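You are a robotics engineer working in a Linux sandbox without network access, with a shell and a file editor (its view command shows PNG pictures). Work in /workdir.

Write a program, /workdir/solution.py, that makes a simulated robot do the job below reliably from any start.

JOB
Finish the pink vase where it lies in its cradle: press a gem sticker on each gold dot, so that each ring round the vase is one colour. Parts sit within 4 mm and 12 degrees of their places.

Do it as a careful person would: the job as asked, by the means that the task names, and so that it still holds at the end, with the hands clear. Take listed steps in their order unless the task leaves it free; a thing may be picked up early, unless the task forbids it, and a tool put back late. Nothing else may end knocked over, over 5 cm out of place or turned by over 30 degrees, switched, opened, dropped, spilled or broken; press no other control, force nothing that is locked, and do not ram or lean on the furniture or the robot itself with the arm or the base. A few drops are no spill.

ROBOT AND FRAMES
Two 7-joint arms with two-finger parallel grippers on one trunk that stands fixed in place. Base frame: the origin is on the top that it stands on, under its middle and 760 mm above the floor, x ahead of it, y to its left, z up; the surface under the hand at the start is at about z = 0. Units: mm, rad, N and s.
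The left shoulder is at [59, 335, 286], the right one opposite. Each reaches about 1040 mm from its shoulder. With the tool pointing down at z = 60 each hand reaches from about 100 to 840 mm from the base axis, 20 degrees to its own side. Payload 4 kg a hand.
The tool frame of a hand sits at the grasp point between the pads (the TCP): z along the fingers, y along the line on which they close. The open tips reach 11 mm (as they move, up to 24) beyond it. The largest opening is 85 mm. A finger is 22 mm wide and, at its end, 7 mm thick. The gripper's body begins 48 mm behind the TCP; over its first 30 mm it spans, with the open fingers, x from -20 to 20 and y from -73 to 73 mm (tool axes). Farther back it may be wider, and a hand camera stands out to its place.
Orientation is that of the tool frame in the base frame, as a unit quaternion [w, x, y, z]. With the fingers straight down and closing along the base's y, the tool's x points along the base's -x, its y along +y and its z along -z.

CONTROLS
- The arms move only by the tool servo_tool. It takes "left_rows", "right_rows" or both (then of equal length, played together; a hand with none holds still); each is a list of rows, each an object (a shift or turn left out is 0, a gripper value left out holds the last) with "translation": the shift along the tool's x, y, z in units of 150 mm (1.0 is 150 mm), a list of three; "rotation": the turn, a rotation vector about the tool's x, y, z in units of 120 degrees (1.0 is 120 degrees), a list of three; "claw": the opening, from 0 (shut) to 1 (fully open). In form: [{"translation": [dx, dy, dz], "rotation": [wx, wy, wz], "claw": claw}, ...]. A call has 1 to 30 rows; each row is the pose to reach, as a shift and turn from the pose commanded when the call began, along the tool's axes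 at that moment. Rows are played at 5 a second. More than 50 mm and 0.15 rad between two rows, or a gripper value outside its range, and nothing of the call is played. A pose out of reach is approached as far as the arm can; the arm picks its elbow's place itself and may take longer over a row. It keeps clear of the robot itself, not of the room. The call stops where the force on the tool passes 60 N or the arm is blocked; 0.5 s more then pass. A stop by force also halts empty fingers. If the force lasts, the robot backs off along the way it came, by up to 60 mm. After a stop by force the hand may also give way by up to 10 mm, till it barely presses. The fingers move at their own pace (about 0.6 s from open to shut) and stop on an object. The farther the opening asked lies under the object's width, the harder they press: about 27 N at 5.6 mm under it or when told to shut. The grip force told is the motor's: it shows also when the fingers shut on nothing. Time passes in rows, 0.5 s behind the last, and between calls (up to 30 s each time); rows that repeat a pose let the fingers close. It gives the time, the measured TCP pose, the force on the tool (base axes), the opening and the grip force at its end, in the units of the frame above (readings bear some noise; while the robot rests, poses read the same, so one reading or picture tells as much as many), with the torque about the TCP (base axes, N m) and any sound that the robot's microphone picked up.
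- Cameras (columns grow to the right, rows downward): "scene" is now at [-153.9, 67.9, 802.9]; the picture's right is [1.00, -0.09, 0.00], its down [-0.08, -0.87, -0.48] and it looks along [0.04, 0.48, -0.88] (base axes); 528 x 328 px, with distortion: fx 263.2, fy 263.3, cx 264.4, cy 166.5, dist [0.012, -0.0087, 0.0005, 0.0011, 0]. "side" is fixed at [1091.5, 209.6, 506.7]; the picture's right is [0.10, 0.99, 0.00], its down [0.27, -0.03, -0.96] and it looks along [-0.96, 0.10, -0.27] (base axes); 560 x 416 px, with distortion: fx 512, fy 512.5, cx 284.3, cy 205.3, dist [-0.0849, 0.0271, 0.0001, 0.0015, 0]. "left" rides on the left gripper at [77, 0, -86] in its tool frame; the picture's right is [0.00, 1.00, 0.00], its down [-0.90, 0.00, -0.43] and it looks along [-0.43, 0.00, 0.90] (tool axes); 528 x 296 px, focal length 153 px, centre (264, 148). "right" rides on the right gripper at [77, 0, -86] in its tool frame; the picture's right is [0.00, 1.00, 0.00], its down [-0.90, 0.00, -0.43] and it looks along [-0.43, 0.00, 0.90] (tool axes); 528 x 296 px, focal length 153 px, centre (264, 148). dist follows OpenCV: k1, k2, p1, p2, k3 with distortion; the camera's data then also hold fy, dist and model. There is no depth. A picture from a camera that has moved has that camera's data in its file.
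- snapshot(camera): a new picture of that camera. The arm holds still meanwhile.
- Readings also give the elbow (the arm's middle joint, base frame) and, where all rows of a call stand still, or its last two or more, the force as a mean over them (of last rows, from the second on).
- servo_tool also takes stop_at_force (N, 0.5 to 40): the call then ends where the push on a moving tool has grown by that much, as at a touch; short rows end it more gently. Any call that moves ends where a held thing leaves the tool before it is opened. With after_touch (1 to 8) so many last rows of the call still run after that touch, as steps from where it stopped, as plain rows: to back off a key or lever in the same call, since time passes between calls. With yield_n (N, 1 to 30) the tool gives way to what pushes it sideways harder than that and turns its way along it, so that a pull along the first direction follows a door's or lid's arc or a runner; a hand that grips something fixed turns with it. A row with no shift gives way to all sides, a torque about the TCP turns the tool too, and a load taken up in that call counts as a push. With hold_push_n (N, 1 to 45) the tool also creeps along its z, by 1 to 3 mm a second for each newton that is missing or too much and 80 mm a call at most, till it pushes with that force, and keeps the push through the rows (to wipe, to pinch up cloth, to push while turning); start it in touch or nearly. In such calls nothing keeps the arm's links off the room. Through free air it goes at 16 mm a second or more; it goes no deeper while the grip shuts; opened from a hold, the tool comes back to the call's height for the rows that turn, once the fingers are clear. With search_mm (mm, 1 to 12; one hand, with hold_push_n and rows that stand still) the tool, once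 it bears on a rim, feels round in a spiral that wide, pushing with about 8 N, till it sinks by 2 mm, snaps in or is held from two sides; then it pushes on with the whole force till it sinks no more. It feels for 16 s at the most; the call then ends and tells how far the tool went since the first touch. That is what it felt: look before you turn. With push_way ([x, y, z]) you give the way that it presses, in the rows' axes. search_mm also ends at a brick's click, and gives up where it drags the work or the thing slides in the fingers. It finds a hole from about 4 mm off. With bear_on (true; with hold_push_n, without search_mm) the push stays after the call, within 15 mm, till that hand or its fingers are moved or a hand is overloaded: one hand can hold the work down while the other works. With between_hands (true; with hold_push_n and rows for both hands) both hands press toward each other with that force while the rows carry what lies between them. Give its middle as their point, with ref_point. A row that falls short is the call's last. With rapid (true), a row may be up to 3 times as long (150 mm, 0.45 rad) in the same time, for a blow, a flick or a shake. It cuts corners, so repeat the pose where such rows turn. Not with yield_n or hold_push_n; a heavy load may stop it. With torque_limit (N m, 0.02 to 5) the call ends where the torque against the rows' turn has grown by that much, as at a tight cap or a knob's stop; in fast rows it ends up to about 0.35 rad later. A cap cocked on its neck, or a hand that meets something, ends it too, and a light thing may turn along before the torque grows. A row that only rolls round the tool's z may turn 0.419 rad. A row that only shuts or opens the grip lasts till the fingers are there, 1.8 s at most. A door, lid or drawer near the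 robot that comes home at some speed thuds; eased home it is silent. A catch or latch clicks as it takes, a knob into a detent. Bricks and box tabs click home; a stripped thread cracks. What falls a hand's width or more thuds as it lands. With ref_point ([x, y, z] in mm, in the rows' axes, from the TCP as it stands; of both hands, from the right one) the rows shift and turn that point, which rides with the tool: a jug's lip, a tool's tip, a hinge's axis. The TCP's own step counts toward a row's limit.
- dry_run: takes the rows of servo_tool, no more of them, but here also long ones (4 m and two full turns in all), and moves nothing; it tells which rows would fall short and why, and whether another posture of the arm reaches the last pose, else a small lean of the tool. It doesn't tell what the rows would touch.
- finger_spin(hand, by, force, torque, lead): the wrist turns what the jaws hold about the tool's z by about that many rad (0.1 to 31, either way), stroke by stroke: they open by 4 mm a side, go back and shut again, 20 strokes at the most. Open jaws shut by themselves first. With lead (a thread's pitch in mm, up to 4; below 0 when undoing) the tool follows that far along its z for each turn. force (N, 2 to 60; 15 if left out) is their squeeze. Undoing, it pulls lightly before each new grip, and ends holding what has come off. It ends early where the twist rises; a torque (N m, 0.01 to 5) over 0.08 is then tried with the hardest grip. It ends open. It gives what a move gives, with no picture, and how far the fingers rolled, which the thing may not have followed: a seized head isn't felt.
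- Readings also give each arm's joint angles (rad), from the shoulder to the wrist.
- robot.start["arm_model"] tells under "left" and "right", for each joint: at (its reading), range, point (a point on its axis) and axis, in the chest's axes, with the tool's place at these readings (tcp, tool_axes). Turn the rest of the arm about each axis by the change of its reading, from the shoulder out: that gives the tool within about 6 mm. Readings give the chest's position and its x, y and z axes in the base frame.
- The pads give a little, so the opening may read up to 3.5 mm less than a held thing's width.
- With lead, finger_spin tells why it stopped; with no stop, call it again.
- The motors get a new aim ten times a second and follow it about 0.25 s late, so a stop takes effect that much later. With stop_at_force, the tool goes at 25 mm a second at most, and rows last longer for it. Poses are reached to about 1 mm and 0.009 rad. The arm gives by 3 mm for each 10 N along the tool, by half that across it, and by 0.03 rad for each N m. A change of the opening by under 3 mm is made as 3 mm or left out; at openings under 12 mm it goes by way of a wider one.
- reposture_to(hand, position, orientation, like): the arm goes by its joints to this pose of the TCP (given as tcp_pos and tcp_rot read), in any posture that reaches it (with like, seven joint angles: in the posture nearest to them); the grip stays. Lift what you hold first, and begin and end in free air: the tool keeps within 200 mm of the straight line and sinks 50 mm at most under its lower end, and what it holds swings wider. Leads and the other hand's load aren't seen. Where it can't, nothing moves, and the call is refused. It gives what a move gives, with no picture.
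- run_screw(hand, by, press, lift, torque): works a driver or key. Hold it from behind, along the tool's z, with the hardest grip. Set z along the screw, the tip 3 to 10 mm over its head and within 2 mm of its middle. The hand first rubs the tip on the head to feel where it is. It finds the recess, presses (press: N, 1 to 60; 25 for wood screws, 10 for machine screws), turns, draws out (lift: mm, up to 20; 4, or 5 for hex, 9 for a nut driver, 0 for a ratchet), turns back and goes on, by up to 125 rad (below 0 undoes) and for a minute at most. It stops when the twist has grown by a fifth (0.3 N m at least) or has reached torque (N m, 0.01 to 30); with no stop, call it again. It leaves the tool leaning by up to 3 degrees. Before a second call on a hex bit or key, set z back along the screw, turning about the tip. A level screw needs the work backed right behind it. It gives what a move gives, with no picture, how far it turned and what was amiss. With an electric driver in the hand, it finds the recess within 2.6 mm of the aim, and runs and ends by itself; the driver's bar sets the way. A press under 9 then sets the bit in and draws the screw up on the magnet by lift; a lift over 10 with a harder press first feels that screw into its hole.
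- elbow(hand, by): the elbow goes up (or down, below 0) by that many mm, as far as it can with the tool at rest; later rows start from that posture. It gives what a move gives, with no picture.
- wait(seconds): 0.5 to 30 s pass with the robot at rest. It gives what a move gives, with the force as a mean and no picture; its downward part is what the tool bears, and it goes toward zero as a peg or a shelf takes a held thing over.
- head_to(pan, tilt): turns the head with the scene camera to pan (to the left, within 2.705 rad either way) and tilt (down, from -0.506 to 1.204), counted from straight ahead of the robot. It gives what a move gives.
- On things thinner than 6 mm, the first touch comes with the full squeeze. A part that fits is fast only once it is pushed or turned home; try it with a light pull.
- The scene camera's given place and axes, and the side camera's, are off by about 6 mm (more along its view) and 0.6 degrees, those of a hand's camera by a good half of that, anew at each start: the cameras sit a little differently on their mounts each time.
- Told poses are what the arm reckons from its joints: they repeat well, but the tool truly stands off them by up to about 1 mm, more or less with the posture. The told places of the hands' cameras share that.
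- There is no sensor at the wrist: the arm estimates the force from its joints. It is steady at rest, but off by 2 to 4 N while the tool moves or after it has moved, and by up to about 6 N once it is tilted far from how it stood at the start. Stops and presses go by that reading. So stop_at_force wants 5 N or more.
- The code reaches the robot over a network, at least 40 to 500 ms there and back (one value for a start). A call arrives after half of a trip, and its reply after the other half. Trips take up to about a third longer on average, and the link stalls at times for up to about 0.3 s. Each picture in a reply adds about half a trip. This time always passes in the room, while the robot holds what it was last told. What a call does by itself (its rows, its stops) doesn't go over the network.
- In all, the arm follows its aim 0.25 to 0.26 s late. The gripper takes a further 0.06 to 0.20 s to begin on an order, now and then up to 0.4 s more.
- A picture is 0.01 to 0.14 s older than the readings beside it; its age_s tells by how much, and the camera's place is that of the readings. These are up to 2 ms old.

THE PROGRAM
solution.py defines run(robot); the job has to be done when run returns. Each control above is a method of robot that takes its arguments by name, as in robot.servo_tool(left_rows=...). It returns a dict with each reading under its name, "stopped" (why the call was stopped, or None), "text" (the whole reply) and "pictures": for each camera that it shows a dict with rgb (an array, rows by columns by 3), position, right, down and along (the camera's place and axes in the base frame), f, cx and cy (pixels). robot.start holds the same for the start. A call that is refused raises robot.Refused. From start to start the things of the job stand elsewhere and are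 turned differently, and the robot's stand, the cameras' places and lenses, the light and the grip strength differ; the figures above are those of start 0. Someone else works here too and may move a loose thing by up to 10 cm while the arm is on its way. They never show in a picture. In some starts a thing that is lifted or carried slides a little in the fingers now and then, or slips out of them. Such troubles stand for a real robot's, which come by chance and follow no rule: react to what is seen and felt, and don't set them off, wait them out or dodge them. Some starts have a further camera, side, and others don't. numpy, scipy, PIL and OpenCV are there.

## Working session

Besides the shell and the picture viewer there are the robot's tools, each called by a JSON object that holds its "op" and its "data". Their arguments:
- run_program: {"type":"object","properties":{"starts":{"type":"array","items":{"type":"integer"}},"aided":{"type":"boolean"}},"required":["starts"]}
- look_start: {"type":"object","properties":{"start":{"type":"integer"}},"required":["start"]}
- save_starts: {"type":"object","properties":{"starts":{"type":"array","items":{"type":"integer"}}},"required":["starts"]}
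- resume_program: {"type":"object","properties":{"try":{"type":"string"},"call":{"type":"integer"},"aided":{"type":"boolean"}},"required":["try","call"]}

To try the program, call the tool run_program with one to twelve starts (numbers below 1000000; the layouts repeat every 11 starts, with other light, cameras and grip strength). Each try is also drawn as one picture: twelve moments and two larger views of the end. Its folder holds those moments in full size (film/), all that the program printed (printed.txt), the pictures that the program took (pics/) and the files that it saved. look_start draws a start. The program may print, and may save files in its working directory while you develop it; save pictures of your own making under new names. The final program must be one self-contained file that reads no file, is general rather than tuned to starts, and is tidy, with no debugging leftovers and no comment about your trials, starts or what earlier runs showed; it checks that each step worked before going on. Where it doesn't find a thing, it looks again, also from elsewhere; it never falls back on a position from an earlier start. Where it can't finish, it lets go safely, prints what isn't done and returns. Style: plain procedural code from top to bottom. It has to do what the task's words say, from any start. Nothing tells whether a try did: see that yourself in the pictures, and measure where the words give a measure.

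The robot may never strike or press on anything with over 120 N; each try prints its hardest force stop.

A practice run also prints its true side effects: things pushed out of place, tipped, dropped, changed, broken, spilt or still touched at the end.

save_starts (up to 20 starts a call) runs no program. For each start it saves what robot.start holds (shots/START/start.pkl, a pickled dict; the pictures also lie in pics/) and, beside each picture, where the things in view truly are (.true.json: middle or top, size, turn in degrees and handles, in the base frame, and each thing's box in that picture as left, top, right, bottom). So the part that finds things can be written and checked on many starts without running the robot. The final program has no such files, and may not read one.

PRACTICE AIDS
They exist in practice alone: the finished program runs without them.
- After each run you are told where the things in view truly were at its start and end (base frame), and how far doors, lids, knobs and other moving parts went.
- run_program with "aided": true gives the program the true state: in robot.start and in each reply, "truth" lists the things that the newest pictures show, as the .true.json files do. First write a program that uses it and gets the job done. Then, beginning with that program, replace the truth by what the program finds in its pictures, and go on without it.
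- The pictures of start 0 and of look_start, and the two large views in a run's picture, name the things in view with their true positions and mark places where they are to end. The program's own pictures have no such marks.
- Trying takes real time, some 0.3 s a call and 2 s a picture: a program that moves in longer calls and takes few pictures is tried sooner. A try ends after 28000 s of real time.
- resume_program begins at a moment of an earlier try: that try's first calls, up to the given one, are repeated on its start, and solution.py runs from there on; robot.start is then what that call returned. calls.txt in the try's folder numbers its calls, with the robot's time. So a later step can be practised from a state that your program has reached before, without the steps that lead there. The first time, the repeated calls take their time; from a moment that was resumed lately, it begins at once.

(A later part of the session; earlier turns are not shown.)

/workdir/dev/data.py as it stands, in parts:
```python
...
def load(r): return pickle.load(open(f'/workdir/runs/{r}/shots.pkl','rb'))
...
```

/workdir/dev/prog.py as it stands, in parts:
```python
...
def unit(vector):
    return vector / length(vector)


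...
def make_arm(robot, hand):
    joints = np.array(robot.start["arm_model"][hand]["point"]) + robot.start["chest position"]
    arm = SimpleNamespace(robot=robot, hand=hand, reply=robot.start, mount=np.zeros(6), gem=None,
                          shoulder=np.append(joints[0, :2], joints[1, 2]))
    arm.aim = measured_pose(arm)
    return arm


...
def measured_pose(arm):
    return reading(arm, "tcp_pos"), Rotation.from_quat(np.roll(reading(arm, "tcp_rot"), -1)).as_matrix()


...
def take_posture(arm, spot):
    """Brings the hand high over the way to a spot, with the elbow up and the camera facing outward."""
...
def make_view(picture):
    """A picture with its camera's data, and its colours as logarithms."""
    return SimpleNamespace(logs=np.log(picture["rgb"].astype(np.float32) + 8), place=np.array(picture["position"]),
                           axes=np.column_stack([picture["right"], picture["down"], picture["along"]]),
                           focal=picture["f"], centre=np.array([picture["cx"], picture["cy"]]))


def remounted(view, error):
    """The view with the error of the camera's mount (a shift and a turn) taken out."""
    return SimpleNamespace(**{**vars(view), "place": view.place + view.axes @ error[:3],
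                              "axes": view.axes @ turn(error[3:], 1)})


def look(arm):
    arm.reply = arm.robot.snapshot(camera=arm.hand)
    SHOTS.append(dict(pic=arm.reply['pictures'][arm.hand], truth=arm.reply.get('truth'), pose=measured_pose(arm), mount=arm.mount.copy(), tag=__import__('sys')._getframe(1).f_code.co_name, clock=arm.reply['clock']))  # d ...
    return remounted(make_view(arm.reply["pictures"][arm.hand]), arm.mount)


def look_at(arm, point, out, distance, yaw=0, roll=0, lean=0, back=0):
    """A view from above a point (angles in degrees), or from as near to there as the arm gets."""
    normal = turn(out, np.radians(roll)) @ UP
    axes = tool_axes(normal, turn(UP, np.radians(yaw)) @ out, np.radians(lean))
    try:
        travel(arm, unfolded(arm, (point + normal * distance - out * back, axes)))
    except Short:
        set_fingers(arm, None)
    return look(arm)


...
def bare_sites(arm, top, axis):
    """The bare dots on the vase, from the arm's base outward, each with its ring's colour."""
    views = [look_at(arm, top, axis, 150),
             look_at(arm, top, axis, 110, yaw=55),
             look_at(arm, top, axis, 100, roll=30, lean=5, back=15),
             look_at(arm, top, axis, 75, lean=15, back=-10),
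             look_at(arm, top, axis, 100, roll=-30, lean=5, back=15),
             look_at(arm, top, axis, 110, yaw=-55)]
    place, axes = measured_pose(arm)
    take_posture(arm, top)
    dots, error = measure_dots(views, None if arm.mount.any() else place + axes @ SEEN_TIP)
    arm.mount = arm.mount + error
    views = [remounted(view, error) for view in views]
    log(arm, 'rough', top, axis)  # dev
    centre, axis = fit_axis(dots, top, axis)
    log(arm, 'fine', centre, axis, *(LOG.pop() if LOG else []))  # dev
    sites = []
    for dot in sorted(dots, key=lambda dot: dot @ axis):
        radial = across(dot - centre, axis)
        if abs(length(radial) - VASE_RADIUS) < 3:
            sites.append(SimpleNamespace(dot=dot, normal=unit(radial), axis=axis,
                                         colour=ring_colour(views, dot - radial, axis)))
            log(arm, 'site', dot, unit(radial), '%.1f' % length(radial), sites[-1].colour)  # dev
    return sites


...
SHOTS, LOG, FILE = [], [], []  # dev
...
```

{"op": "run_program", "data": {"starts": [8,10,9,13], "aided": true}}

```text
start 8: the program crashed; ended at 22 s after 8 calls; force stops 0; side effects: none; picture: runs/025_start8/film.png
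truly, at the start (base frame, mm): gem sticker middle [101.0, -705.0, 14.0], turned 89.0 degrees; gem sticker middle [55.0, -197.0, 14.0], turned 71.0 degrees; gem sticker middle [100.0, -755.0, 14.0], turned 89.0 degrees; gem sticker middle [71.0, -150.0, 14.0], turned 71.0 degrees; gem sticker middle [7.0, -703.0, 14.0], turned 89.0 degrees; gem sticker middle [10.0, -181.0, 14.0], turned 71.0 degrees; gem sticker middle [6.0, -753.0, 14.0], turned 89.0 degrees; gem sticker middle [99.0, -212.0, 14.0], turned 71.0 degrees; gem sticker middle [115.0, -165.0, 14.0], turned 71.0 degrees; gem sticker middle [53.0, -754.0, 14.0], turned 89.0 degrees; gem sticker middle [54.0, -704.0, 14.0], turned 89.0 degrees
truly, at the end (base frame, mm): gem sticker middle [101.0, -705.0, 14.0], turned 89.0 degrees; gem sticker middle [55.0, -197.0, 14.0], turned 71.0 degrees; gem sticker middle [100.0, -755.0, 14.0], turned 89.0 degrees; gem sticker middle [71.0, -150.0, 14.0], turned 71.0 degrees; gem sticker middle [7.0, -703.0, 14.0], turned 89.0 degrees; gem sticker middle [10.0, -181.0, 14.0], turned 71.0 degrees; gem sticker middle [6.0, -753.0, 14.0], turned 89.0 degrees; gem sticker middle [99.0, -212.0, 14.0], turned 71.0 degrees; gem sticker middle [115.0, -165.0, 14.0], turned 71.0 degrees; gem sticker middle [53.0, -754.0, 14.0], turned 89.0 degrees; gem sticker middle [54.0, -704.0, 14.0], turned 89.0 degrees; pink vase middle [15.0, -505.0, 60.0], turned 90.0 degrees; marbled cradle middle [15.0, -505.0, 22.0], turned 90.0 degrees; sticker tile middle [54.0, -729.0, 5.0], turned 89.0 degrees; polishing cloth middle [-177.0, -683.0, 1.0], its own corners [[-71.0, -780.0, 1.0], [-79.0, -583.0, 1.0], [-277.0, -590.0, 1.0], [-269.0, -787.0, 1.0]], 100% lying open; tall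 vase middle [-294.0, -298.0, 113.0], turned 90.0 degrees
Traceback (most recent call last):
  File "solution.py", line 906, in run
    arm, vase = find_vase(robot, arms)
                ~~~~~~~~~^^^^^^^^^^^^^
  File "solution.py", line 606, in find_vase
    vase = survey_vase(arm, spot)
  File "solution.py", line 592, in survey_vase
    top, axis = centre_on_vase(arm, spot)
                ~~~~~~~~~~~~~~^^^^^^^^^^^
  File "solution.py", line 462, in centre_on_vase
    view = look_at(arm, spot, outward(arm, spot), distance)
  File "solution.py", line 350, in look_at
    return look(arm)
  File "solution.py", line 338, in look
    SHOTS.append(dict(pic=arm.reply['pictures'][arm.hand], truth=arm.reply.get('truth'), pose=measured_pose(arm), mount=arm.mount.copy(), tag=__import__('sys')._getframe(1).f_code.co_name, clock=arm.reply['clock']))  # dev
                                                                                              ~~~~~~~~~~~~~^^^^^
  File "solution.py", line 186, in measured_pose
    return reading(arm, "tcp_pos"), Rotation.from_quat(np.roll(reading(arm, "tcp_rot"), -1)).as_matrix()
           ~~~~~~~^^^^^^^^^^^^^^^^
  File "solution.py", line 182, in reading
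    return np.array(arm.reply[f"{arm.hand}_{name}"])
                    ~~~~~~~~~^^^^^^^^^^^^^^^^^^^^^^
KeyError: 'right_tcp_pos'

start 10: the program crashed; ended at 22 s after 8 calls; force stops 0; side effects: none; picture: runs/025_start10/film.png
truly, at the start (base frame, mm): gem sticker middle [-14.0, 719.0, 14.0], turned -99.0 degrees; gem sticker middle [112.0, 212.0, 14.0], turned -121.0 degrees; gem sticker middle [-6.0, 769.0, 14.0], turned -99.0 degrees; gem sticker middle [86.0, 170.0, 14.0], turned -121.0 degrees; gem sticker middle [79.0, 705.0, 14.0], turned -99.0 degrees; gem sticker middle [152.0, 188.0, 14.0], turned -121.0 degrees; gem sticker middle [87.0, 754.0, 14.0], turned -99.0 degrees; gem sticker middle [72.0, 237.0, 14.0], turned -121.0 degrees; gem sticker middle [46.0, 194.0, 14.0], turned -121.0 degrees; gem sticker middle [41.0, 761.0, 14.0], turned -99.0 degrees; gem sticker middle [33.0, 712.0, 14.0], turned -99.0 degrees; table tripod middle [264.0, 84.0, 67.0], turned 8.0 degrees; medium vase middle [429.0, 388.0, 96.0], turned -90.0 degrees; tripod leg middle [336.0, 94.0, 26.0], turned to -0.0 degrees (shut 0.0, open 62.0); tall vase middle [394.0, 297.0, 113.0], turned -90.0 degrees; tripod leg middle [237.0, 18.0, 26.0], turned to -0.0 degrees (shut 0.0, open 62.0)
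truly, at the end (base frame, mm): gem sticker middle [-14.0, 719.0, 14.0], turned -99.0 degrees; gem sticker middle [112.0, 212.0, 14.0], turned -121.0 degrees; gem sticker middle [-6.0, 769.0, 14.0], turned -99.0 degrees; gem sticker middle [86.0, 170.0, 14.0], turned -121.0 degrees; gem sticker middle [79.0, 705.0, 14.0], turned -99.0 degrees; gem sticker middle [152.0, 188.0, 14.0], turned -121.0 degrees; gem sticker middle [87.0, 754.0, 14.0], turned -99.0 degrees; gem sticker middle [72.0, 237.0, 14.0], turned -121.0 degrees; gem sticker middle [46.0, 194.0, 14.0], turned -121.0 degrees; gem sticker middle [41.0, 761.0, 14.0], turned -99.0 degrees; gem sticker middle [33.0, 712.0, 14.0], turned -99.0 degrees; pink vase middle [85.0, 505.0, 60.0], turned -90.0 degrees; marbled cradle middle [85.0, 505.0, 22.0], turned -90.0 degrees; sticker tile middle [37.0, 737.0, 5.0], turned -99.0 degrees; polishing cloth middle [278.0, 683.0, 1.0], its own corners [[171.0, 780.0, 1.0], [179.0, 582.0, 1.0], [378.0, 590.0, 1.0], [370.0, 787.0, 1.0]], 100% lying open; rhinestone pack middle [367.0, -230.0, 2.0], turned -101.0 degrees
truly, parts that move: tripod leg turns from 0 (shut) to 62 (open) degrees: -0 at the start, -0 to -0 on the way, -0 at the end; tripod leg turns from 0 (shut) to 62 (open) degrees: -0 at the start, -0 to -0 on the way, -0 at the end; tripod leg turns from 0 (shut) to 62 (open) degrees: -0 at the start, -0 to -0 on the way, -0 at the end; loaded glue stick slides from 0 (shut) to 95 (open) mm: 0 at the start, 0 to 0 on the way, 0 at the end
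Traceback (most recent call last):
  File "solution.py", line 906, in run
    arm, vase = find_vase(robot, arms)
                ~~~~~~~~~^^^^^^^^^^^^^
  File "solution.py", line 606, in find_vase
    vase = survey_vase(arm, spot)
  File "solution.py", line 592, in survey_vase
    top, axis = centre_on_vase(arm, spot)
                ~~~~~~~~~~~~~~^^^^^^^^^^^
  File "solution.py", line 462, in centre_on_vase
    view = look_at(arm, spot, outward(arm, spot), distance)
  File "solution.py", line 350, in look_at
    return look(arm)
  File "solution.py", line 338, in look
    SHOTS.append(dict(pic=arm.reply['pictures'][arm.hand], truth=arm.reply.get('truth'), pose=measured_pose(arm), mount=arm.mount.copy(), tag=__import__('sys')._getframe(1).f_code.co_name, clock=arm.reply['clock']))  # dev
                                                                                              ~~~~~~~~~~~~~^^^^^
  File "solution.py", line 186, in measured_pose
    return reading(arm, "tcp_pos"), Rotation.from_quat(np.roll(reading(arm, "tcp_rot"), -1)).as_matrix()
           ~~~~~~~^^^^^^^^^^^^^^^^
  File "solution.py", line 182, in reading
    return np.array(arm.reply[f"{arm.hand}_{name}"])
                    ~~~~~~~~~^^^^^^^^^^^^^^^^^^^^^^
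KeyError: 'left_tcp_pos'

start 9: the program crashed; ended at 20 s after 8 calls; force stops 0; side effects: none; picture: runs/025_start9/film.png
truly, at the start (base frame, mm): gem sticker middle [123.0, -721.0, 14.0], turned 90.0 degrees; gem sticker middle [67.0, -196.0, 14.0], turned 61.0 degrees; gem sticker middle [123.0, -771.0, 14.0], turned 90.0 degrees; gem sticker middle [92.0, -153.0, 14.0], turned 61.0 degrees; gem sticker middle [29.0, -721.0, 14.0], turned 90.0 degrees; gem sticker middle [26.0, -173.0, 14.0], turned 61.0 degrees; gem sticker middle [29.0, -771.0, 14.0], turned 90.0 degrees; gem sticker middle [108.0, -219.0, 14.0], turned 61.0 degrees; gem sticker middle [133.0, -176.0, 14.0], turned 61.0 degrees; gem sticker middle [76.0, -771.0, 14.0], turned 90.0 degrees; gem sticker middle [76.0, -721.0, 14.0], turned 90.0 degrees
truly, at the end (base frame, mm): gem sticker middle [123.0, -721.0, 14.0], turned 90.0 degrees; gem sticker middle [67.0, -196.0, 14.0], turned 61.0 degrees; gem sticker middle [123.0, -771.0, 14.0], turned 90.0 degrees; gem sticker middle [92.0, -153.0, 14.0], turned 61.0 degrees; gem sticker middle [29.0, -721.0, 14.0], turned 90.0 degrees; gem sticker middle [26.0, -173.0, 14.0], turned 61.0 degrees; gem sticker middle [29.0, -771.0, 14.0], turned 90.0 degrees; gem sticker middle [108.0, -219.0, 14.0], turned 61.0 degrees; gem sticker middle [133.0, -176.0, 14.0], turned 61.0 degrees; gem sticker middle [76.0, -771.0, 14.0], turned 90.0 degrees; gem sticker middle [76.0, -721.0, 14.0], turned 90.0 degrees; pink vase middle [15.0, -505.0, 60.0], turned 90.0 degrees; marbled cradle middle [15.0, -505.0, 22.0], turned 90.0 degrees; sticker tile middle [76.0, -746.0, 5.0], turned 90.0 degrees; polishing cloth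 middle [-178.0, -683.0, 1.0], its own corners [[-71.0, -780.0, 1.0], [-79.0, -583.0, 1.0], [-278.0, -590.0, 1.0], [-270.0, -787.0, 1.0]], 100% lying open; tall vase middle [-294.0, -298.0, 113.0], turned 90.0 degrees
Traceback (most recent call last):
  File "solution.py", line 906, in run
    arm, vase = find_vase(robot, arms)
                ~~~~~~~~~^^^^^^^^^^^^^
  File "solution.py", line 606, in find_vase
    vase = survey_vase(arm, spot)
  File "solution.py", line 592, in survey_vase
    top, axis = centre_on_vase(arm, spot)
                ~~~~~~~~~~~~~~^^^^^^^^^^^
  File "solution.py", line 462, in centre_on_vase
    view = look_at(arm, spot, outward(arm, spot), distance)
  File "solution.py", line 350, in look_at
    return look(arm)
  File "solution.py", line 338, in look
    SHOTS.append(dict(pic=arm.reply['pictures'][arm.hand], truth=arm.reply.get('truth'), pose=measured_pose(arm), mount=arm.mount.copy(), tag=__import__('sys')._getframe(1).f_code.co_name, clock=arm.reply['clock']))  # dev
                                                                                              ~~~~~~~~~~~~~^^^^^
  File "solution.py", line 186, in measured_pose
    return reading(arm, "tcp_pos"), Rotation.from_quat(np.roll(reading(arm, "tcp_rot"), -1)).as_matrix()
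           ~~~~~~~^^^^^^^^^^^^^^^^
  File "solution.py", line 182, in reading
    return np.array(arm.reply[f"{arm.hand}_{name}"])
                    ~~~~~~~~~^^^^^^^^^^^^^^^^^^^^^^
KeyError: 'right_tcp_pos'

start 13: the program crashed; ended at 24 s after 8 calls; force stops 0; side effects: none; picture: runs/025_start13/film.png
truly, at the start (base frame, mm): gem sticker middle [-9.0, 710.0, 14.0], turned -88.0 degrees; gem sticker middle [79.0, 197.0, 14.0], turned -85.0 degrees; gem sticker middle [-11.0, 760.0, 14.0], turned -88.0 degrees; gem sticker middle [83.0, 147.0, 14.0], turned -85.0 degrees; gem sticker middle [85.0, 714.0, 14.0], turned -88.0 degrees; gem sticker middle [125.0, 201.0, 14.0], turned -85.0 degrees; gem sticker middle [83.0, 763.0, 14.0], turned -88.0 degrees; gem sticker middle [32.0, 193.0, 14.0], turned -85.0 degrees; gem sticker middle [36.0, 144.0, 14.0], turned -85.0 degrees; gem sticker middle [36.0, 762.0, 14.0], turned -88.0 degrees; gem sticker middle [38.0, 712.0, 14.0], turned -88.0 degrees; table tripod middle [264.0, 84.0, 67.0], turned 8.0 degrees; medium vase middle [429.0, 388.0, 96.0], turned -90.0 degrees; tall vase middle [394.0, 297.0, 113.0], turned -90.0 degrees; tripod leg middle [336.0, 94.0, 26.0], turned to -0.0 degrees (shut 0.0, open 62.0); tripod leg middle [237.0, 18.0, 26.0], turned to -0.0 degrees (shut 0.0, open 62.0)
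truly, at the end (base frame, mm): gem sticker middle [-9.0, 710.0, 14.0], turned -88.0 degrees; gem sticker middle [79.0, 197.0, 14.0], turned -85.0 degrees; gem sticker middle [-11.0, 760.0, 14.0], turned -88.0 degrees; gem sticker middle [83.0, 147.0, 14.0], turned -85.0 degrees; gem sticker middle [85.0, 714.0, 14.0], turned -88.0 degrees; gem sticker middle [125.0, 201.0, 14.0], turned -85.0 degrees; gem sticker middle [83.0, 763.0, 14.0], turned -88.0 degrees; gem sticker middle [32.0, 193.0, 14.0], turned -85.0 degrees; gem sticker middle [36.0, 144.0, 14.0], turned -85.0 degrees; gem sticker middle [36.0, 762.0, 14.0], turned -88.0 degrees; gem sticker middle [38.0, 712.0, 14.0], turned -88.0 degrees; pink vase middle [85.0, 505.0, 60.0], turned -90.0 degrees; marbled cradle middle [85.0, 505.0, 22.0], turned -90.0 degrees; sticker tile middle [37.0, 737.0, 5.0], turned -88.0 degrees; polishing cloth middle [278.0, 683.0, 1.0], its own corners [[171.0, 780.0, 1.0], [179.0, 582.0, 1.0], [378.0, 590.0, 1.0], [370.0, 787.0, 1.0]], 100% lying open; rhinestone pack middle [367.0, -230.0, 2.0], turned -101.0 degrees
truly, parts that move: tripod leg turns from 0 (shut) to 62 (open) degrees: -0 at the start, -0 to -0 on the way, -0 at the end; tripod leg turns from 0 (shut) to 62 (open) degrees: -0 at the start, -0 to -0 on the way, -0 at the end; loaded glue stick slides from 0 (shut) to 95 (open) mm: 0 at the start, 0 to 0 on the way, 0 at the end
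Traceback (most recent call last):
  File "solution.py", line 906, in run
    arm, vase = find_vase(robot, arms)
                ~~~~~~~~~^^^^^^^^^^^^^
  File "solution.py", line 606, in find_vase
    vase = survey_vase(arm, spot)
  File "solution.py", line 592, in survey_vase
    top, axis = centre_on_vase(arm, spot)
                ~~~~~~~~~~~~~~^^^^^^^^^^^
  File "solution.py", line 462, in centre_on_vase
    view = look_at(arm, spot, outward(arm, spot), distance)
  File "solution.py", line 350, in look_at
    return look(arm)
  File "solution.py", line 338, in look
    SHOTS.append(dict(pic=arm.reply['pictures'][arm.hand], truth=arm.reply.get('truth'), pose=measured_pose(arm), mount=arm.mount.copy(), tag=__import__('sys')._getframe(1).f_code.co_name, clock=arm.reply['clock']))  # dev
                                                                                              ~~~~~~~~~~~~~^^^^^
  File "solution.py", line 186, in measured_pose
    return reading(arm, "tcp_pos"), Rotation.from_quat(np.roll(reading(arm, "tcp_rot"), -1)).as_matrix()
           ~~~~~~~^^^^^^^^^^^^^^^^
  File "solution.py", line 182, in reading
    return np.array(arm.reply[f"{arm.hand}_{name}"])
                    ~~~~~~~~~^^^^^^^^^^^^^^^^^^^^^^
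KeyError: 'left_tcp_pos'
```

```bash
cd /workdir/dev; python3 - <<'EOF'
s=open('prog.py').read()
def rep(a,b,n=1):
    global s
    assert s.count(a)>=1,a
    s=s.replace(a,b)
def cut(a,b,new):
    global s
    i=s.index(a); j=s.index(b,i); s=s[:i]+new+s[j:]
cut('def look(arm)','def look_at(','''def look(arm):
    reply = arm.robot.snapshot(camera=arm.hand)
    SHOTS.append(dict(pic=reply['pictures'][arm.hand], truth=reply.get('truth'), pose=measured_pose(arm), mount=arm.mount.copy(), tag=__import__('sys')._getframe(1).f_code.co_name, clock=arm.reply['clock']))  # dev
    return remounted(make_view(reply["pictures"][arm.hand]), arm.mount)


''')
rep('''    place, axes = measured_pose(arm)
    take_posture(arm, top)''','''    arm.reply = arm.robot.wait(seconds=0.5)
    place, axes = measured_pose(arm)
    take_posture(arm, top)''')
open('prog.py','w').write(s)
EOF
grep "^def " prog.py | sed 's/(.*//' | sort | uniq -d; wc -l prog.py; grep -c "# dev" prog.py; cp prog.py ../solution.py
```

```text
930 prog.py
37
```

{"op": "run_program", "data": {"starts": [8,10], "aided": true}}

```text
start 8: the program ran to its end; ended at 1522 s after 955 calls; force stops 0; side effects: none; picture: runs/026_start8/film.png
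truly, at the start (base frame, mm): gem sticker middle [101.0, -705.0, 14.0], turned 89.0 degrees; gem sticker middle [55.0, -197.0, 14.0], turned 71.0 degrees; gem sticker middle [100.0, -755.0, 14.0], turned 89.0 degrees; gem sticker middle [71.0, -150.0, 14.0], turned 71.0 degrees; gem sticker middle [7.0, -703.0, 14.0], turned 89.0 degrees; gem sticker middle [10.0, -181.0, 14.0], turned 71.0 degrees; gem sticker middle [6.0, -753.0, 14.0], turned 89.0 degrees; gem sticker middle [99.0, -212.0, 14.0], turned 71.0 degrees; gem sticker middle [115.0, -165.0, 14.0], turned 71.0 degrees; gem sticker middle [53.0, -754.0, 14.0], turned 89.0 degrees; gem sticker middle [54.0, -704.0, 14.0], turned 89.0 degrees
truly, at the end (base frame, mm): gem sticker middle [-2.0, -439.0, 108.0], turned 76.0 degrees; gem sticker middle [-15.0, -546.0, 98.0], turned -61.0 degrees; gem sticker middle [-15.0, -525.0, 99.0], turned 90.0 degrees; gem sticker middle [-1.0, -509.0, 108.0], turned -76.0 degrees; gem sticker middle [-2.0, -484.0, 108.0], turned 104.0 degrees; gem sticker middle [-1.0, -462.0, 108.0], turned -164.0 degrees; gem sticker middle [6.0, -753.0, 14.0], turned 89.0 degrees; gem sticker middle [99.0, -212.0, 14.0], turned 71.0 degrees; gem sticker middle [-18.0, -566.0, 97.0], turned -94.0 degrees; gem sticker middle [36.0, -531.0, 108.0], turned 105.0 degrees; gem sticker middle [36.0, -508.0, 108.0], turned 87.0 degrees; pink vase middle [17.0, -507.0, 60.0], turned 90.0 degrees; marbled cradle middle [17.0, -506.0, 22.0], turned 90.0 degrees; sticker tile middle [54.0, -729.0, 5.0], turned 89.0 degrees; polishing cloth middle [-177.0, -683.0, 1.0], its own corners [[-71.0, -780.0, 1.0], [-79.0, -583.0, 1.0], [-277.0, -590.0, 1.0], [-269.0, -787.0, 1.0]], 100% lying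 open; medium vase middle [-328.0, -388.0, 96.0], turned 90.0 degrees
truly, parts that move: tripod leg turns from 0 (shut) to 62 (open) degrees: -0 at the start, -0 to -0 on the way, -0 at the end; tripod leg turns from 0 (shut) to 62 (open) degrees: -0 at the start, -0 to -0 on the way, -0 at the end; tripod leg turns from 0 (shut) to 62 (open) degrees: -0 at the start, -0 to -0 on the way, -0 at the end; tripod leg turns from 0 (shut) to 62 (open) degrees: -0 at the start, -0 to -0 on the way, -0 at the end
Looking for the gems again: the gem could not be taken again.
Looking for the gems again: the gem could not be taken again.
Not done: the arm was stopped: stopped in row 3 (right hand): the held thing left the tool; the commanded pose is now the measured one.

start 10: the program ran to its end; ended at 317 s after 184 calls; force stops 0; side effects: none; picture: runs/026_start10/film.png
truly, at the start (base frame, mm): gem sticker middle [-14.0, 719.0, 14.0], turned -99.0 degrees; gem sticker middle [112.0, 212.0, 14.0], turned -121.0 degrees; gem sticker middle [-6.0, 769.0, 14.0], turned -99.0 degrees; gem sticker middle [86.0, 170.0, 14.0], turned -121.0 degrees; gem sticker middle [79.0, 705.0, 14.0], turned -99.0 degrees; gem sticker middle [152.0, 188.0, 14.0], turned -121.0 degrees; gem sticker middle [87.0, 754.0, 14.0], turned -99.0 degrees; gem sticker middle [72.0, 237.0, 14.0], turned -121.0 degrees; gem sticker middle [46.0, 194.0, 14.0], turned -121.0 degrees; gem sticker middle [41.0, 761.0, 14.0], turned -99.0 degrees; gem sticker middle [33.0, 712.0, 14.0], turned -99.0 degrees; table tripod middle [264.0, 84.0, 67.0], turned 8.0 degrees; medium vase middle [429.0, 388.0, 96.0], turned -90.0 degrees; tripod leg middle [336.0, 94.0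, 26.0], turned to -0.0 degrees (shut 0.0, open 62.0); tall vase middle [394.0, 297.0, 113.0], turned -90.0 degrees; tripod leg middle [237.0, 18.0, 26.0], turned to -0.0 degrees (shut 0.0, open 62.0)
truly, at the end (base frame, mm): gem sticker middle [104.0, 435.0, 107.0], turned -105.0 degrees; gem sticker middle [112.0, 212.0, 14.0], turned -121.0 degrees; gem sticker middle [-6.0, 769.0, 14.0], turned -99.0 degrees; gem sticker middle [86.0, 170.0, 14.0], turned -121.0 degrees; gem sticker middle [79.0, 705.0, 14.0], turned -99.0 degrees; gem sticker middle [152.0, 188.0, 14.0], turned -121.0 degrees; gem sticker middle [87.0, 754.0, 14.0], turned -99.0 degrees; gem sticker middle [72.0, 237.0, 14.0], turned -121.0 degrees; gem sticker middle [192.0, 654.0, 7.0], turned 105.0 degrees; gem sticker middle [41.0, 762.0, 14.0], turned -99.0 degrees; gem sticker middle [33.0, 712.0, 14.0], turned -99.0 degrees; pink vase middle [85.0, 505.0, 60.0], turned -90.0 degrees; marbled cradle middle [85.0, 505.0, 22.0], turned -90.0 degrees; sticker tile middle [37.0, 737.0, 5.0], turned -99.0 degrees; polishing cloth middle [278.0, 683.0, 1.0], its own corners [[171.0, 780.0, 1.0], [179.0, 582.0, 1.0], [378.0, 590.0, 1.0], [370.0, 787.0, 1.0]], 100% lying open; medium vase middle [429.0, 388.0, 96.0], turned -90.0 degrees
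truly, parts that move: tripod leg turns from 0 (shut) to 62 (open) degrees: -0 at the start, -0 to -0 on the way, -0 at the end; tripod leg turns from 0 (shut) to 62 (open) degrees: -0 at the start, -0 to -0 on the way, -0 at the end; tripod leg turns from 0 (shut) to 62 (open) degrees: -0 at the start, -0 to -0 on the way, -0 at the end; loaded glue stick slides from 0 (shut) to 95 (open) mm: 0 at the start, 0 to 0 on the way, 0 at the end; tripod leg turns from 0 (shut) to 62 (open) degrees: -0 at the start, -0 to -0 on the way, -0 at the end
Looking for the gems again: the gem could not be taken again.
Not done: the arm was stopped: stopped in row 11 (left hand): the held thing left the tool; the commanded pose is now the measured one.
```

```bash
cd /workdir; grep -v "travel miss\|site\| gem \[" runs/026_start10/log.txt | cut -c1-170; echo; grep -v "travel miss\|site\| gem \[\|settle" runs/026_start8/log.txt | cut -c1-130 | head -150
```

```text
8 #-1 POSTURE [ 0.3   0.17  0.87  1.49 -0.14  1.54 -2.57]
47 #7 POSTURE [-2.02 -0.37 -0.33  1.88 -0.12  1.61  1.08]
51 #7 rough [ 86.81 502.21 106.  ] [-0.  1.  0.]
51 #7 fine [ 87.46 502.21  63.98] [0.03 1.   0.  ] BA 11 [6, 6, 6, 6, 5, 6, 6, 6, 6, 6, 5] rms 0.59 [-0.44 -0.01] [ 2.58  0.25 -5.68] [-0.02 -0.13  1.74] [261.24 164.79]
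51 #7 spot [ 38.59 731.48  16.  ]
62 #10 spot [100.46 207.9   16.  ]
89 #13 GEM 11 [-12.91 721.48   9.  ] [101.6  433.37 103.09]
105 #14 hover [ 0. -2.  0.] [0.57 0.82] 2.88 lean 20 true [ 1.16 -0.27 -0.35]
114 #14 push 3.0:3.0 -0.4 -0.7 -0.5 1.7 4.0 6.3 -3.0:0.2
115 #14 settle 1.8 1.8 0.1
117 #14 grip 19.5 1.7
124 #15 dot [ 1.43  0.36 -0.58]
135 #15 push 6.0:6.3 0.9 0.6 1.1 0.6 1.1 2.2 2.2 5.5 -0.4:1.0
135 #16 touch 0.5 2.73 true [ 0.87  2.3  -0.85]
144 #16 push 1.7:1.9 1.2 1.2 -0.3 2.7 0.5:1.1
146 #17 released False 0.0 0.0 hand -0.1 true [ 0.85  1.3  -0.83]
149 #18 done -1.0 0.5 2.71 true [ 0.85  1.3  -0.83]
149 #18 GEM 10 [ 41.96 193.4    9.  ] [102.15 456.9  102.61]
159 #19 hover [3.  2.5 0. ] [-0.75  0.66] 2.56 lean 28 true [-0.34  2.14 -0.35]
166 #19 push 3.0:2.8 -0.2 -0.7 0.6 3.2 6.4 -2.0:-0.3
169 #19 settle 1.3 1.7 0.1
171 #19 grip 19.5 1.6
182 #20 dot [ 0.9   0.26 -0.37]
195 #20 push 6.0:5.8 -0.3 -0.2 0.2 0.4 -0.9 -0.7 1.1 3.6 6.6 -1.2:0.5
195 #21 touch -0.2 2.59 true [ 1.02  2.86 -0.62]
210 #21 push 1.2:0.6 -0.2 -0.3 -0.4 -0.5 -0.5 0.7 0.6 0.9 3.0 -1.5:-1.0
212 #22 released True -6.5 1.2 hand -0.5 true [-4.33  4.   -0.57]
215 #22 settle 0.8 1.8 0.3
217 #22 regrip 19.2
225 #22 push 3.5:2.6 0.0 -0.0 -0.1 3.0 4.1 -0.5:0.7
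225 #23 touch 1.0 2.58 true [ 1.05  3.86 -0.64]
231 #23 push 1.4:1.5 2.2 1.1:1.2
233 #24 released False 0.1 2.0 hand -0.2 true [ 1.08  4.86 -0.65]
236 #25 done -0.9 2.5 2.63 true [ 1.08  4.86 -0.65]
240 #25 settle 1.0 1.0 -0.2
241 #25 regrip 19.2
250 #25 push 3.5:3.4 0.1 0.0 0.1 3.0 5.0 -0.5:0.7
250 #26 touch 1.0 2.62 true [1.43 3.86 0.29]
264 #26 push 1.4:1.7 0.2 0.3 0.5 0.4 0.5 0.9 0.7 2.6 -1.0:-1.4
266 #27 released True -5.0 0.6 hand 0.6 true [-3.03  3.97 -0.03]
269 #27 settle 1.2 2.0 0.2
271 #27 regrip 17.9
272 #27 spot [ 44.96 195.9    9.  ]
288 #30 spot [112.7 456.8 128.3]
307 #33 spot [ 40.59 731.08  16.  ]
316 #33 TEXT ['heard: thud', 'stopped in row 11 (left hand): the held thing left the tool; the commanded pose is now the measured one']

7 #-1 POSTURE [-0.44  0.22  0.3   1.38 -0.06  1.55 -2.4 ]
50 #7 POSTURE [ 0.61  0.41  2.84  1.9  -0.12  1.63 -0.29]
59 #7 rough [  17.79 -499.24  106.  ] [ 0. -1. -0.]
59 #7 fine [  14.92 -499.25   64.82] [-0. -1.  0.] BA 11 [6, 6, 6, 6, 5, 5, 6, 6, 6, 5, 4] rms 0.14 [0.15 0.1 ] [ 2.62  0.2  -6.87
59 #7 spot [  62.09 -720.56   16.  ]
70 #10 spot [  70.73 -184.26   16.  ]
98 #13 GEM 11 [ 101.59 -705.06    9.  ] [  -1.28 -434.36  103.29]
115 #14 hover [-1.  1.  0.] [0.52 0.86] 2.84 lean 20 true [ 0.31  0.98 -0.35]
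124 #14 push 3.0:3.3 -0.6 -0.1 -0.3 -0.2 2.0 4.2 -3.0:-0.5
132 #14 grip 19.5 2.0
138 #15 dot [-0.01  0.03 -0.  ]
152 #15 push 6.0:6.6 -0.5 0.8 1.0 1.5 1.5 1.3 0.8 2.9 6.7 -1.2:0.6
152 #16 touch 0.5 2.73 true [ 0.26  0.67 -0.34]
161 #16 push 1.3:1.6 1.7 1.4 2.8 0.4:1.1
162 #17 released False -0.5 1.0 hand 0.1 true [ 0.27  2.67 -0.34]
166 #18 done -0.5 1.5 2.61 true [ 0.27  2.67 -0.34]
166 #18 GEM 10 [   9.73 -181.76    9.  ] [  -1.42 -458.25  103.77]
182 #19 hover [ 2. -1.  0.] [-0.76  0.65] 2.41 lean 24 true [-0.81  2.33 -0.35]
189 #19 push 3.0:2.7 -0.3 0.2 1.0 4.1 -1.0:-0.3
194 #19 grip 19.5 1.9
210 #20 dot [-0.21 -0.06 -0.09]
224 #20 push 6.0:5.9 -1.6 -0.8 -0.8 -0.9 -1.5 -1.4 -1.4 2.0 2.0 6.3 -2.0:0.3
224 #21 touch 2.2 2.59 true [-0.5   2.7  -0.45]
234 #21 push 2.8:3.0 1.0 1.2 1.0 2.6 4.2 -1.2:0.5
234 #22 touch -1.5 2.62 true [ 0.41 -0.3  -0.84]
244 #22 push 3.0:3.6 -0.1 0.9 1.2 0.8 4.6 -1.0:0.3
244 #23 touch 0.8 2.54 true [-0.89  1.7  -1.37]
250 #23 push 1.0:1.8 2.7 0.7:1.7
252 #24 released False 0.5 1.0 hand -0.2 true [ 0.42  1.7  -0.84]
256 #25 done 0.5 1.5 2.52 true [ 0.42  1.7  -0.84]
256 #25 GEM 9 [   7.09 -703.06    9.  ] [  -1.46 -481.75  103.57]
260 #26 hover [0. 1. 0.] [-0.88 -0.47] 2.80 lean 20 true [ 0.05  0.95 -0.35]
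269 #26 push 3.0:3.4 0.7 0.5 1.3 2.1 4.6 -2.0:-0.5
277 #26 grip 19.5 1.4
282 #27 dot [ 0.16 -0.11  0.07]
297 #27 push 6.0:6.9 0.0 -0.3 -0.3 0.7 0.5 1.7 0.5 1.7 2.3 4.2 -2.0:-0.5
297 #28 touch 0.8 2.71 true [ 0.13  1.14 -0.67]
317 #28 push 0.2:0.8 0.1 -0.3 -0.5 0.6 0.4 0.2 0.5 0.1 0.0 0.6 0.0 2.6 -3.4:-2.5
319 #29 released True -5.0 0.5 hand 0.6 true [-4.33  0.15 -0.95]
323 #29 regrip 19.2
334 #29 push 2.5:2.1 -1.5 -1.6 -0.3 -0.2 2.9 6.0 -2.3:-0.6
334 #30 touch -0.8 2.78 true [ 0.13  0.14 -0.67]
351 #30 push 0.1:0.1 -0.0 -0.3 -0.4 0.2 0.4 -0.1 -0.2 0.2 0.4 2.5 -2.9:-2.2
353 #31 released True -5.0 -0.5 hand 0.4 true [-4.33  0.15 -0.95]
359 #31 regrip 19.2
368 #31 push 2.5:1.5 0.6 0.6 2.3 3.3 7.1 -1.5:-0.5
368 #32 touch 0.8 2.78 true [ 0.13  0.14 -0.67]
376 #32 push 0.2:-0.8 0.0 -0.2 2.6 -0.7:-0.9
378 #33 released False 0.0 1.0 hand 0.4 true [ 0.13  0.14 -0.67]
381 #34 done 0.0 0.5 2.77 true [ 0.13  0.14 -0.67]
381 #34 GEM 8 [  54.09 -704.56    9.  ] [  30.94 -505.28  103.7 ]
386 #35 hover [0.5 3.5 0. ] [ 0.07 -0.08] 0.78 lean 20 true [-0.54  2.95 -0.35]
395 #35 push 3.0:2.3 -0.4 0.2 1.2 3.1 5.3 -2.0:-0.6
402 #35 grip 20.0 0.9
408 #36 dot [ 0.27  0.6  -0.11]
422 #36 push 6.0:5.8 0.1 -0.1 1.0 -0.1 0.3 0.4 -0.4 2.7 6.1 -1.2:-0.4
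422 #37 touch 1.8 1.36 true [ 0.9   3.32 -0.21]
432 #37 push 2.1:1.4 -0.2 -0.3 3.6 3.6 6.5 -1.9:-0.2
432 #38 touch -0.5 1.32 true [ 0.9   1.32 -0.21]
439 #38 push 0.5:-0.3 0.1 3.7 -0.1:-0.7
440 #39 released False 0.0 0.5 hand 0.9 true [ 0.9   2.32 -0.21]
444 #40 done 0.0 1.0 1.40 true [ 0.9   2.32 -0.21]
444 #40 GEM 7 [  70.73 -149.76    9.  ] [  -1.36 -505.33  103.58]
455 #41 hover [ 0.  -0.5  0. ] [ 0.03 -0.04] 0.95 lean 20 true [ 0.01  0.37 -0.35]
463 #41 push 3.0:1.7 -0.1 -0.4 2.4 2.2 6.6 -2.0:-0.4
470 #41 grip 20.0 1.9
482 #42 dot [ 0.49 -0.07  0.21]
494 #42 push 6.0:5.5 0.5 0.1 0.1 -0.5 -0.7 2.5 3.6 7.3 -0.4:0.3
494 #43 touch -2.0 1.76 true [-0.73 -0.39 -1.57]
503 #43 push 2.8:1.7 -0.2 1.5 3.5 5.8 -0.4:0.2
503 #44 touch 1.0 1.64 true [-0.33  1.61 -0.64]
510 #44 push 0.9:-0.5 0.1 3.2 0.3:-0.9
512 #45 released False -1.0 0.0 hand -0.1 true [-0.34  0.61 -0.64]
516 #46 done -0.5 0.0 1.51 true [-0.34  0.61 -0.64]
516 #46 GEM 6 [  53.59 -754.56    9.  ] [  30.84 -528.88  103.75]
521 #47 hover [-0.5  1.5  0. ] [-0.89 -0.46] 2.78 lean 20 true [ 0.93  0.93 -0.35]
528 #47 push 3.0:1.2 0.3 0.6 2.9 5.1 -1.0:-0.4
536 #47 grip 20.0 2.0
542 #48 dot [ 0.45  0.44 -0.18]
553 #48 push 6.0:5.5 0.8 1.1 1.3 0.1 0.3 3.4 7.1 0.4:0.9
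553 #49 touch 0.2 2.56 true [ 0.82  0.55 -0.21]
575 #49 push 1.6:0.9 0.3 0.2 0.4 0.8 -3.6 -3.7 -3.7 -4.4 -1.6 -1.6 0.5 0.2 3.2 -2.3:-1.9
577 #50 released True 5.5 0.5 hand 0.8 true [ 5.29  1.55 -0.55]
586 #50 regrip 19.2
592 #50 push 3.9:2.5 0.4 3.8 7.9 1.5:1.8
592 #51 touch 1.5 2.56 true [ 0.83  2.55 -0.21]
601 #51 push 4.3:2.9 -0.4 2.4 3.5 7.5 1.1:1.6
601 #52 touch 0.2 2.59 true [ 0.82  0.55 -0.21]
608 #52 push 2.3:0.6 0.1 3.2 1.7:0.3
610 #53 released True 5.5 -0.0 hand 1.1 true [ 6.21  0.55 -0.17]
618 #53 regrip 19.2
624 #53 push 3.9:2.3 3.0 7.1 2.3:2.2
624 #54 touch -0.5 2.62 true [ 0.82  0.55 -0.21]
631 #54 push 2.9:1.1 -0.1 3.8 2.3:0.8
633 #55 released True 5.0 -0.0 hand 1.2 true [ 6.21  0.55 -0.17]
638 #55 regrip 19.2
645 #55 push 3.9:1.6 -0.1 3.0 7.1 1.5:1.6
645 #56 touch -0.5 2.63 true [ 0.82  0.55 -0.21]
653 #56 push 2.3:0.5 0.1 3.7 1.7:0.2
654 #57 released False 0.0 0.5 hand 0.7 true [ 0.82  0.55 -0.21]
658 #58 done 1.0 -0.0 2.71 true [ 0.82  0.55 -0.21]
658 #58 GEM 5 [ 100.59 -755.56    9.  ] [  -1.31 -529.01  103.59]
663 #59 hover [-0.5  1.5  0. ] [-0.89 -0.46] 2.72 lean 20 true [-0.18  0.93 -0.35]
669 #59 push 3.0:0.5 0.2 2.2 4.7 0.0:-0.6
676 #59 grip 19.5 2.1
683 #60 dot [0.22 0.34 0.09]
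694 #60 push 6.0:4.1 0.6 0.6 -0.4 -0.4 1.3 3.3 6.2 0.4:0.4
694 #61 touch 0.2 2.38 true [-1.41  0.33 -1.17]
700 #61 push 1.1:-1.2 2.6 0.8:-1.2
702 #62 released False -1.0 1.0 hand -1.1 true [-1.03  1.33 -0.25]
706 #63 done -1.5 -1.0 2.78 true [-1.03  1.33 -0.25]
706 #63 GEM 4 [  54.23 -197.26    9.  ] [  -1.48 -552.42  103.4 ]
717 #64 hover [-0.5 -1.   0. ] [-0.76  0.65] 2.72 lean 28 true [ 0.65  1.11 -0.35]
723 #64 push 3.0:0.5 1.2 4.0 7.2 0.0:-0.5
729 #64 grip 19.5 1.6
742 #65 dot [0.57 0.31 0.24]
752 #65 push 6.0:3.2 0.4 0.7 0.8 1.4 4.0 6.7 1.2:0.0
752 #66 touch -6.8 2.30 true [-1.53 -0.11 -1.05]
759 #66 push 2.5:-0.0 0.1 2.8 6.0 0.1:-0.0
759 #67 touch 1.2 2.40 true [-0.21  5.89 -0.52]
770 #67 push 0.7:-2.1 1.6 1.6 1.4 4.8 -0.5:-2.2
772 #68 released True -6.0 6.0 hand -1.1 true [-5.59  6.89 -0.42]
777 #68 regrip 19.2
782 #68 push 3.0:0.1 2.8 5.4 1.4:-0.0
782 #69 touch 7.5 2.32 true [-1.52  6.89 -1.06]
788 #69 push 2.5:-0.3 1.4 4.1 0.9:-0.4
788 #70 touch -1.5 2.39 true [-1.53 -0.11 -1.05]
795 #70 push 2.1:-0.4 3.4 3.5 6.4 -0.3:-0.4
795 #71 touch -1.2 2.46 true [-1.53 -0.11 -1.05]
804 #71 push 0.3:-2.2 -0.2 2.4 -0.3:-2.3
806 #72 released True -6.0 -0.5 hand -0.6 true [-5.6   0.89 -0.41]
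811 #72 regrip 19.2
816 #72 push 3.0:0.1 -0.1 4.1 1.4:0.1
816 #73 touch -0.2 2.38 true [-1.53  0.89 -1.05]
827 #73 push 0.8:-2.0 2.1 2.0 2.0 4.5 -0.4:-2.1
829 #74 released True -6.0 -0.5 hand -0.9 true [-5.99  0.89 -1.34]
834 #74 regrip 19.2
841 #74 push 3.0:0.2 0.1 3.8 7.4 0.6:0.2
841 #75 touch -1.0 2.37 true [-1.53 -0.11 -1.05]
851 #75 push 0.9:-2.0 -0.0 0.0 0.1 2.6 -0.3:-2.1
854 #76 released True -6.5 -1.0 hand -0.8 true [-5.99 -0.11 -1.34]
859 #76 regrip 19.2
866 #76 push 3.0:0.3 2.4 3.0 6.5 0.6:0.3
866 #77 touch 0.2 2.32 true [-1.53 -0.11 -1.05]
876 #77 push 1.0:-1.6 1.8 1.5 1.6 4.5 -0.2:-1.6
878 #78 released True -6.5 -1.0 hand -0.9 true [-5.99 -0.11 -1.34]
883 #78 regrip 19.2
890 #78 push 3.0:0.5 3.6 3.6 6.3 0.6:0.5
890 #79 touch -2.0 2.30 true [-1.53 -0.11 -1.05]
897 #79 push 3.0:0.5 3.4 3.3 6.5 0.6:0.5
```

```bash
cd /workdir; grep "travel miss" runs/026_start8/log.txt | awk '{printf "%s:%s ",$1,$5}'; echo; grep "travel" runs/022_start4/log.txt | awk '{printf "%s:%s ",$1,$6}'; echo; sed -n '100,104p' runs/026_start8/calls.txt | cut -c1-400; ls runs/026_start8; grep -n "TEXT\|POSTURE" runs/026_start8/log.txt | cut -c1-200; python3 - <<'EOF'
import pickle
S=pickle.load(open('/workdir/shots/0/start.pkl','rb')); print(S['text'][:1500])
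EOF
```

```text
21:0.4 24:0.3 26:0.4 30:0.2 36:0.4 39:0.4 42:0.2 46:0.7 63:0.6 67:0.7 70:0.5 89:0.4 94:0.5 98:0.3 115:0.6 138:0.9 182:0.7 210:0.5 260:1.0 282:1.4 386:1.1 408:1.1 455:1.5 482:0.7 521:2.1 542:1.2 663:2.6 683:1.9 717:2.9 742:2.8 936:3.4 954:4.0 979:4.4 1141:5.4 1157:4.9 1182:5.6 1311:1.0 1315:0.9 1318:0.3 1334:0.4 1337:0.7 1341:0.9 1361:1.4 1366:1.3 1370:1.2 1392:0.5 1396:0.5 1399:0.8 1411:0.8 1415:1.3 1419:1.0 1450:1.1 1478:0.6 
18:0.005 22:0.003 25:0.001 30:0.006 34:0.003 39:0.003 45:0.003 49:0.003 55:0.002 67:0.003 72:0.003 75:0.003 81:0.003 100:0.005 131:0.003 145:0.004 175:0.003 192:0.006 218:0.004 229:0.002 256:0.005 272:0.004 328:0.003 340:0.004 368:0.004 387:0.002 407:0.003 418:0.003 454:0.004 469:0.003 503:0.005 514:0.003 534:0.002 545:0.003 571:0.005 574:0.002 577:0.003 
100 209.8 s snapshot
101 211.8 s servo_tool
102 213.1 s servo_tool
103 214.3 s servo_tool
104 215.5 s servo_tool
calls.txt
film
film.png
log.txt
pics
printed.txt
shots.pkl
solution.py
1:7 #-1 POSTURE [-0.44  0.22  0.3   1.38 -0.06  1.55 -2.4 ]
10:50 #7 POSTURE [ 0.61  0.41  2.84  1.9  -0.12  1.63 -0.29]
316:1290 #110 TEXT ['stopped in row 3 (right hand): the held thing left the tool; the commanded pose is now the measured one']
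365:1522 #132 TEXT ['stopped in row 3 (right hand): the held thing left the tool; the commanded pose is now the measured one']
clock: 0.0
left_tcp_pos: [393.5, 555.0, 362.5]
left_tcp_rot: [0.0, -0.001, 1.0, 0.0]
left_contact_force: [0.0, 0.0, 0.0]
left_ft_torque: [0.0, 0.0, 0.0]
left_width: 85.1
left_finger_force: 0.0
left_joint angles: [-0.204, 0.22, 0.51, 1.452, -0.106, 1.497, -2.431]
left_elbow: [152.0, 355.1, 696.0]
right_tcp_pos: [374.7, 35.6, 326.1]
right_tcp_rot: [0.001, 0.0, 1.0, 0.001]
right_contact_force: [0.0, 0.0, 0.0]
right_ft_torque: [0.0, 0.0, 0.0]
right_width: 85.1
right_finger_force: 0.1
right_joint angles: [0.859, 0.415, 0.002, 1.269, -0.002, 1.457, 2.285]
right_elbow: [175.2, -205.1, 671.0]
chest position: [0.0, -0.1, 285.6]
chest axes: [[1.0, -0.0002, 0.0], [0.0002, 1.0, 0.0], [0.0, 0.0, 1.0]]
head pan, tilt: [1.482, 1.068]
```

```bash
cd /workdir; cat > solution.py <<'EOF'
import sys; sys.path.insert(0,'/workdir/dev')
from prog import *
np.set_printoptions(precision=2,suppress=True)
def play2(arm, goal, digits):
    place, axes = arm.aim
    t = axes.T @ (goal - place) / 150
    if digits: t = t.round(digits)
    arm.reply = arm.robot.servo_tool(**{f"{arm.hand}_rows": [{"translation": t.tolist(), "rotation":[0,0,0]}]*2})
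    arm.aim = place + axes @ t * 150, axes
def run(robot):
    arm = make_arm(robot,'left')
    p = arm.aim[0]+[0,0,40]
    n = unit(np.array([0.342,0.0,0.94]))
    for digits in (None,4,3):
        out=[]
        for cycle in range(9):
            play2(arm,p+n*12,digits)
            for k in range(15): play2(arm,p+n*(12-0.8*(k+1)),digits)
            out.append(measured_pose(arm)[0]-arm.aim[0])
        print(digits,out[0],out[4],out[8])
EOF
```

```text
(no output)
```

{"op": "run_program", "data": {"starts": [0], "aided": true}}

```text
start 0: the program crashed; ended at 0 s after 1 calls; force stops 0; side effects: none; picture: runs/027_start0/film.png
truly, at the start (base frame, mm): gem sticker middle [5.0, 717.0, 14.0], turned -98.0 degrees; gem sticker middle [54.0, 210.0, 14.0], turned -65.0 degrees; gem sticker middle [12.0, 766.0, 14.0], turned -98.0 degrees; gem sticker middle [75.0, 164.0, 14.0], turned -65.0 degrees; gem sticker middle [98.0, 704.0, 14.0], turned -98.0 degrees; gem sticker middle [97.0, 229.0, 14.0], turned -65.0 degrees; gem sticker middle [105.0, 754.0, 14.0], turned -98.0 degrees; gem sticker middle [11.0, 190.0, 14.0], turned -65.0 degrees; gem sticker middle [32.0, 144.0, 14.0], turned -65.0 degrees; gem sticker middle [58.0, 760.0, 14.0], turned -98.0 degrees; gem sticker middle [52.0, 710.0, 14.0], turned -98.0 degrees; table tripod middle [264.0, 84.0, 67.0], turned 8.0 degrees; tripod leg middle [336.0, 94.0, 26.0], turned to -0.0 degrees (shut 0.0, open 62.0); tripod leg middle [237.0, 18.0, 26.0], turned to -0.0 degrees (shut 0.0, open 62.0); medium vase middle [429.0, 388.0, 96.0], turned -90.0 degrees; tripod leg middle [221.0, 141.0, 26.0], turned to -0.0 degrees (shut 0.0, open 62.0)
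truly, at the end (base frame, mm): gem sticker middle [5.0, 717.0, 14.0], turned -98.0 degrees; gem sticker middle [54.0, 210.0, 14.0], turned -65.0 degrees; gem sticker middle [12.0, 766.0, 14.0], turned -98.0 degrees; gem sticker middle [75.0, 164.0, 14.0], turned -65.0 degrees; gem sticker middle [98.0, 704.0, 14.0], turned -98.0 degrees; gem sticker middle [97.0, 229.0, 14.0], turned -65.0 degrees; gem sticker middle [105.0, 754.0, 14.0], turned -98.0 degrees; gem sticker middle [11.0, 190.0, 14.0], turned -65.0 degrees; gem sticker middle [32.0, 144.0, 14.0], turned -65.0 degrees; gem sticker middle [58.0, 760.0, 14.0], turned -98.0 degrees; gem sticker middle [52.0, 710.0, 14.0], turned -98.0 degrees; table tripod middle [264.0, 84.0, 67.0], turned 8.0 degrees; tripod leg middle [336.0, 94.0, 26.0], turned to -0.0 degrees (shut 0.0, open 62.0); tripod leg middle [237.0, 18.0, 26.0], turned to -0.0 degrees (shut 0.0, open 62.0); medium vase middle [429.0, 388.0, 96.0], turned -90.0 degrees; tripod leg middle [221.0, 141.0, 26.0], turned to -0.0 degrees (shut 0.0, open 62.0)
truly, parts that move: tripod leg turns from 0 (shut) to 62 (open) degrees: -0 at the start, -0 to -0 on the way, -0 at the end; tripod leg turns from 0 (shut) to 62 (open) degrees: -0 at the start, -0 to -0 on the way, -0 at the end; tripod leg turns from 0 (shut) to 62 (open) degrees: -0 at the start, -0 to -0 on the way, -0 at the end
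Traceback (most recent call last):
  File "solution.py", line 17, in run
    play2(arm,p+n*12,digits)
    ~~~~~^^^^^^^^^^^^^^^^^^^
  File "solution.py", line 8, in play2
    arm.reply = arm.robot.servo_tool(**{f"{arm.hand}_rows": [{"translation": t.tolist(), "rotation":[0,0,0]}]*2})
                ~~~~~~~~~~~~~~~~~~~~^^^^^^^^^^^^^^^^^^^^^^^^^^^^^^^^^^^^^^^^^^^^^^^^^^^^^^^^^^^^^^^^^^^^^^^^^^^^^
Refused: row 1 steps farther than a row can; nothing moved
```

```bash
cd /workdir; sed -i 's/+\[0,0,40\]/+[0,0,10]/' solution.py
```

```text
(no output)
```

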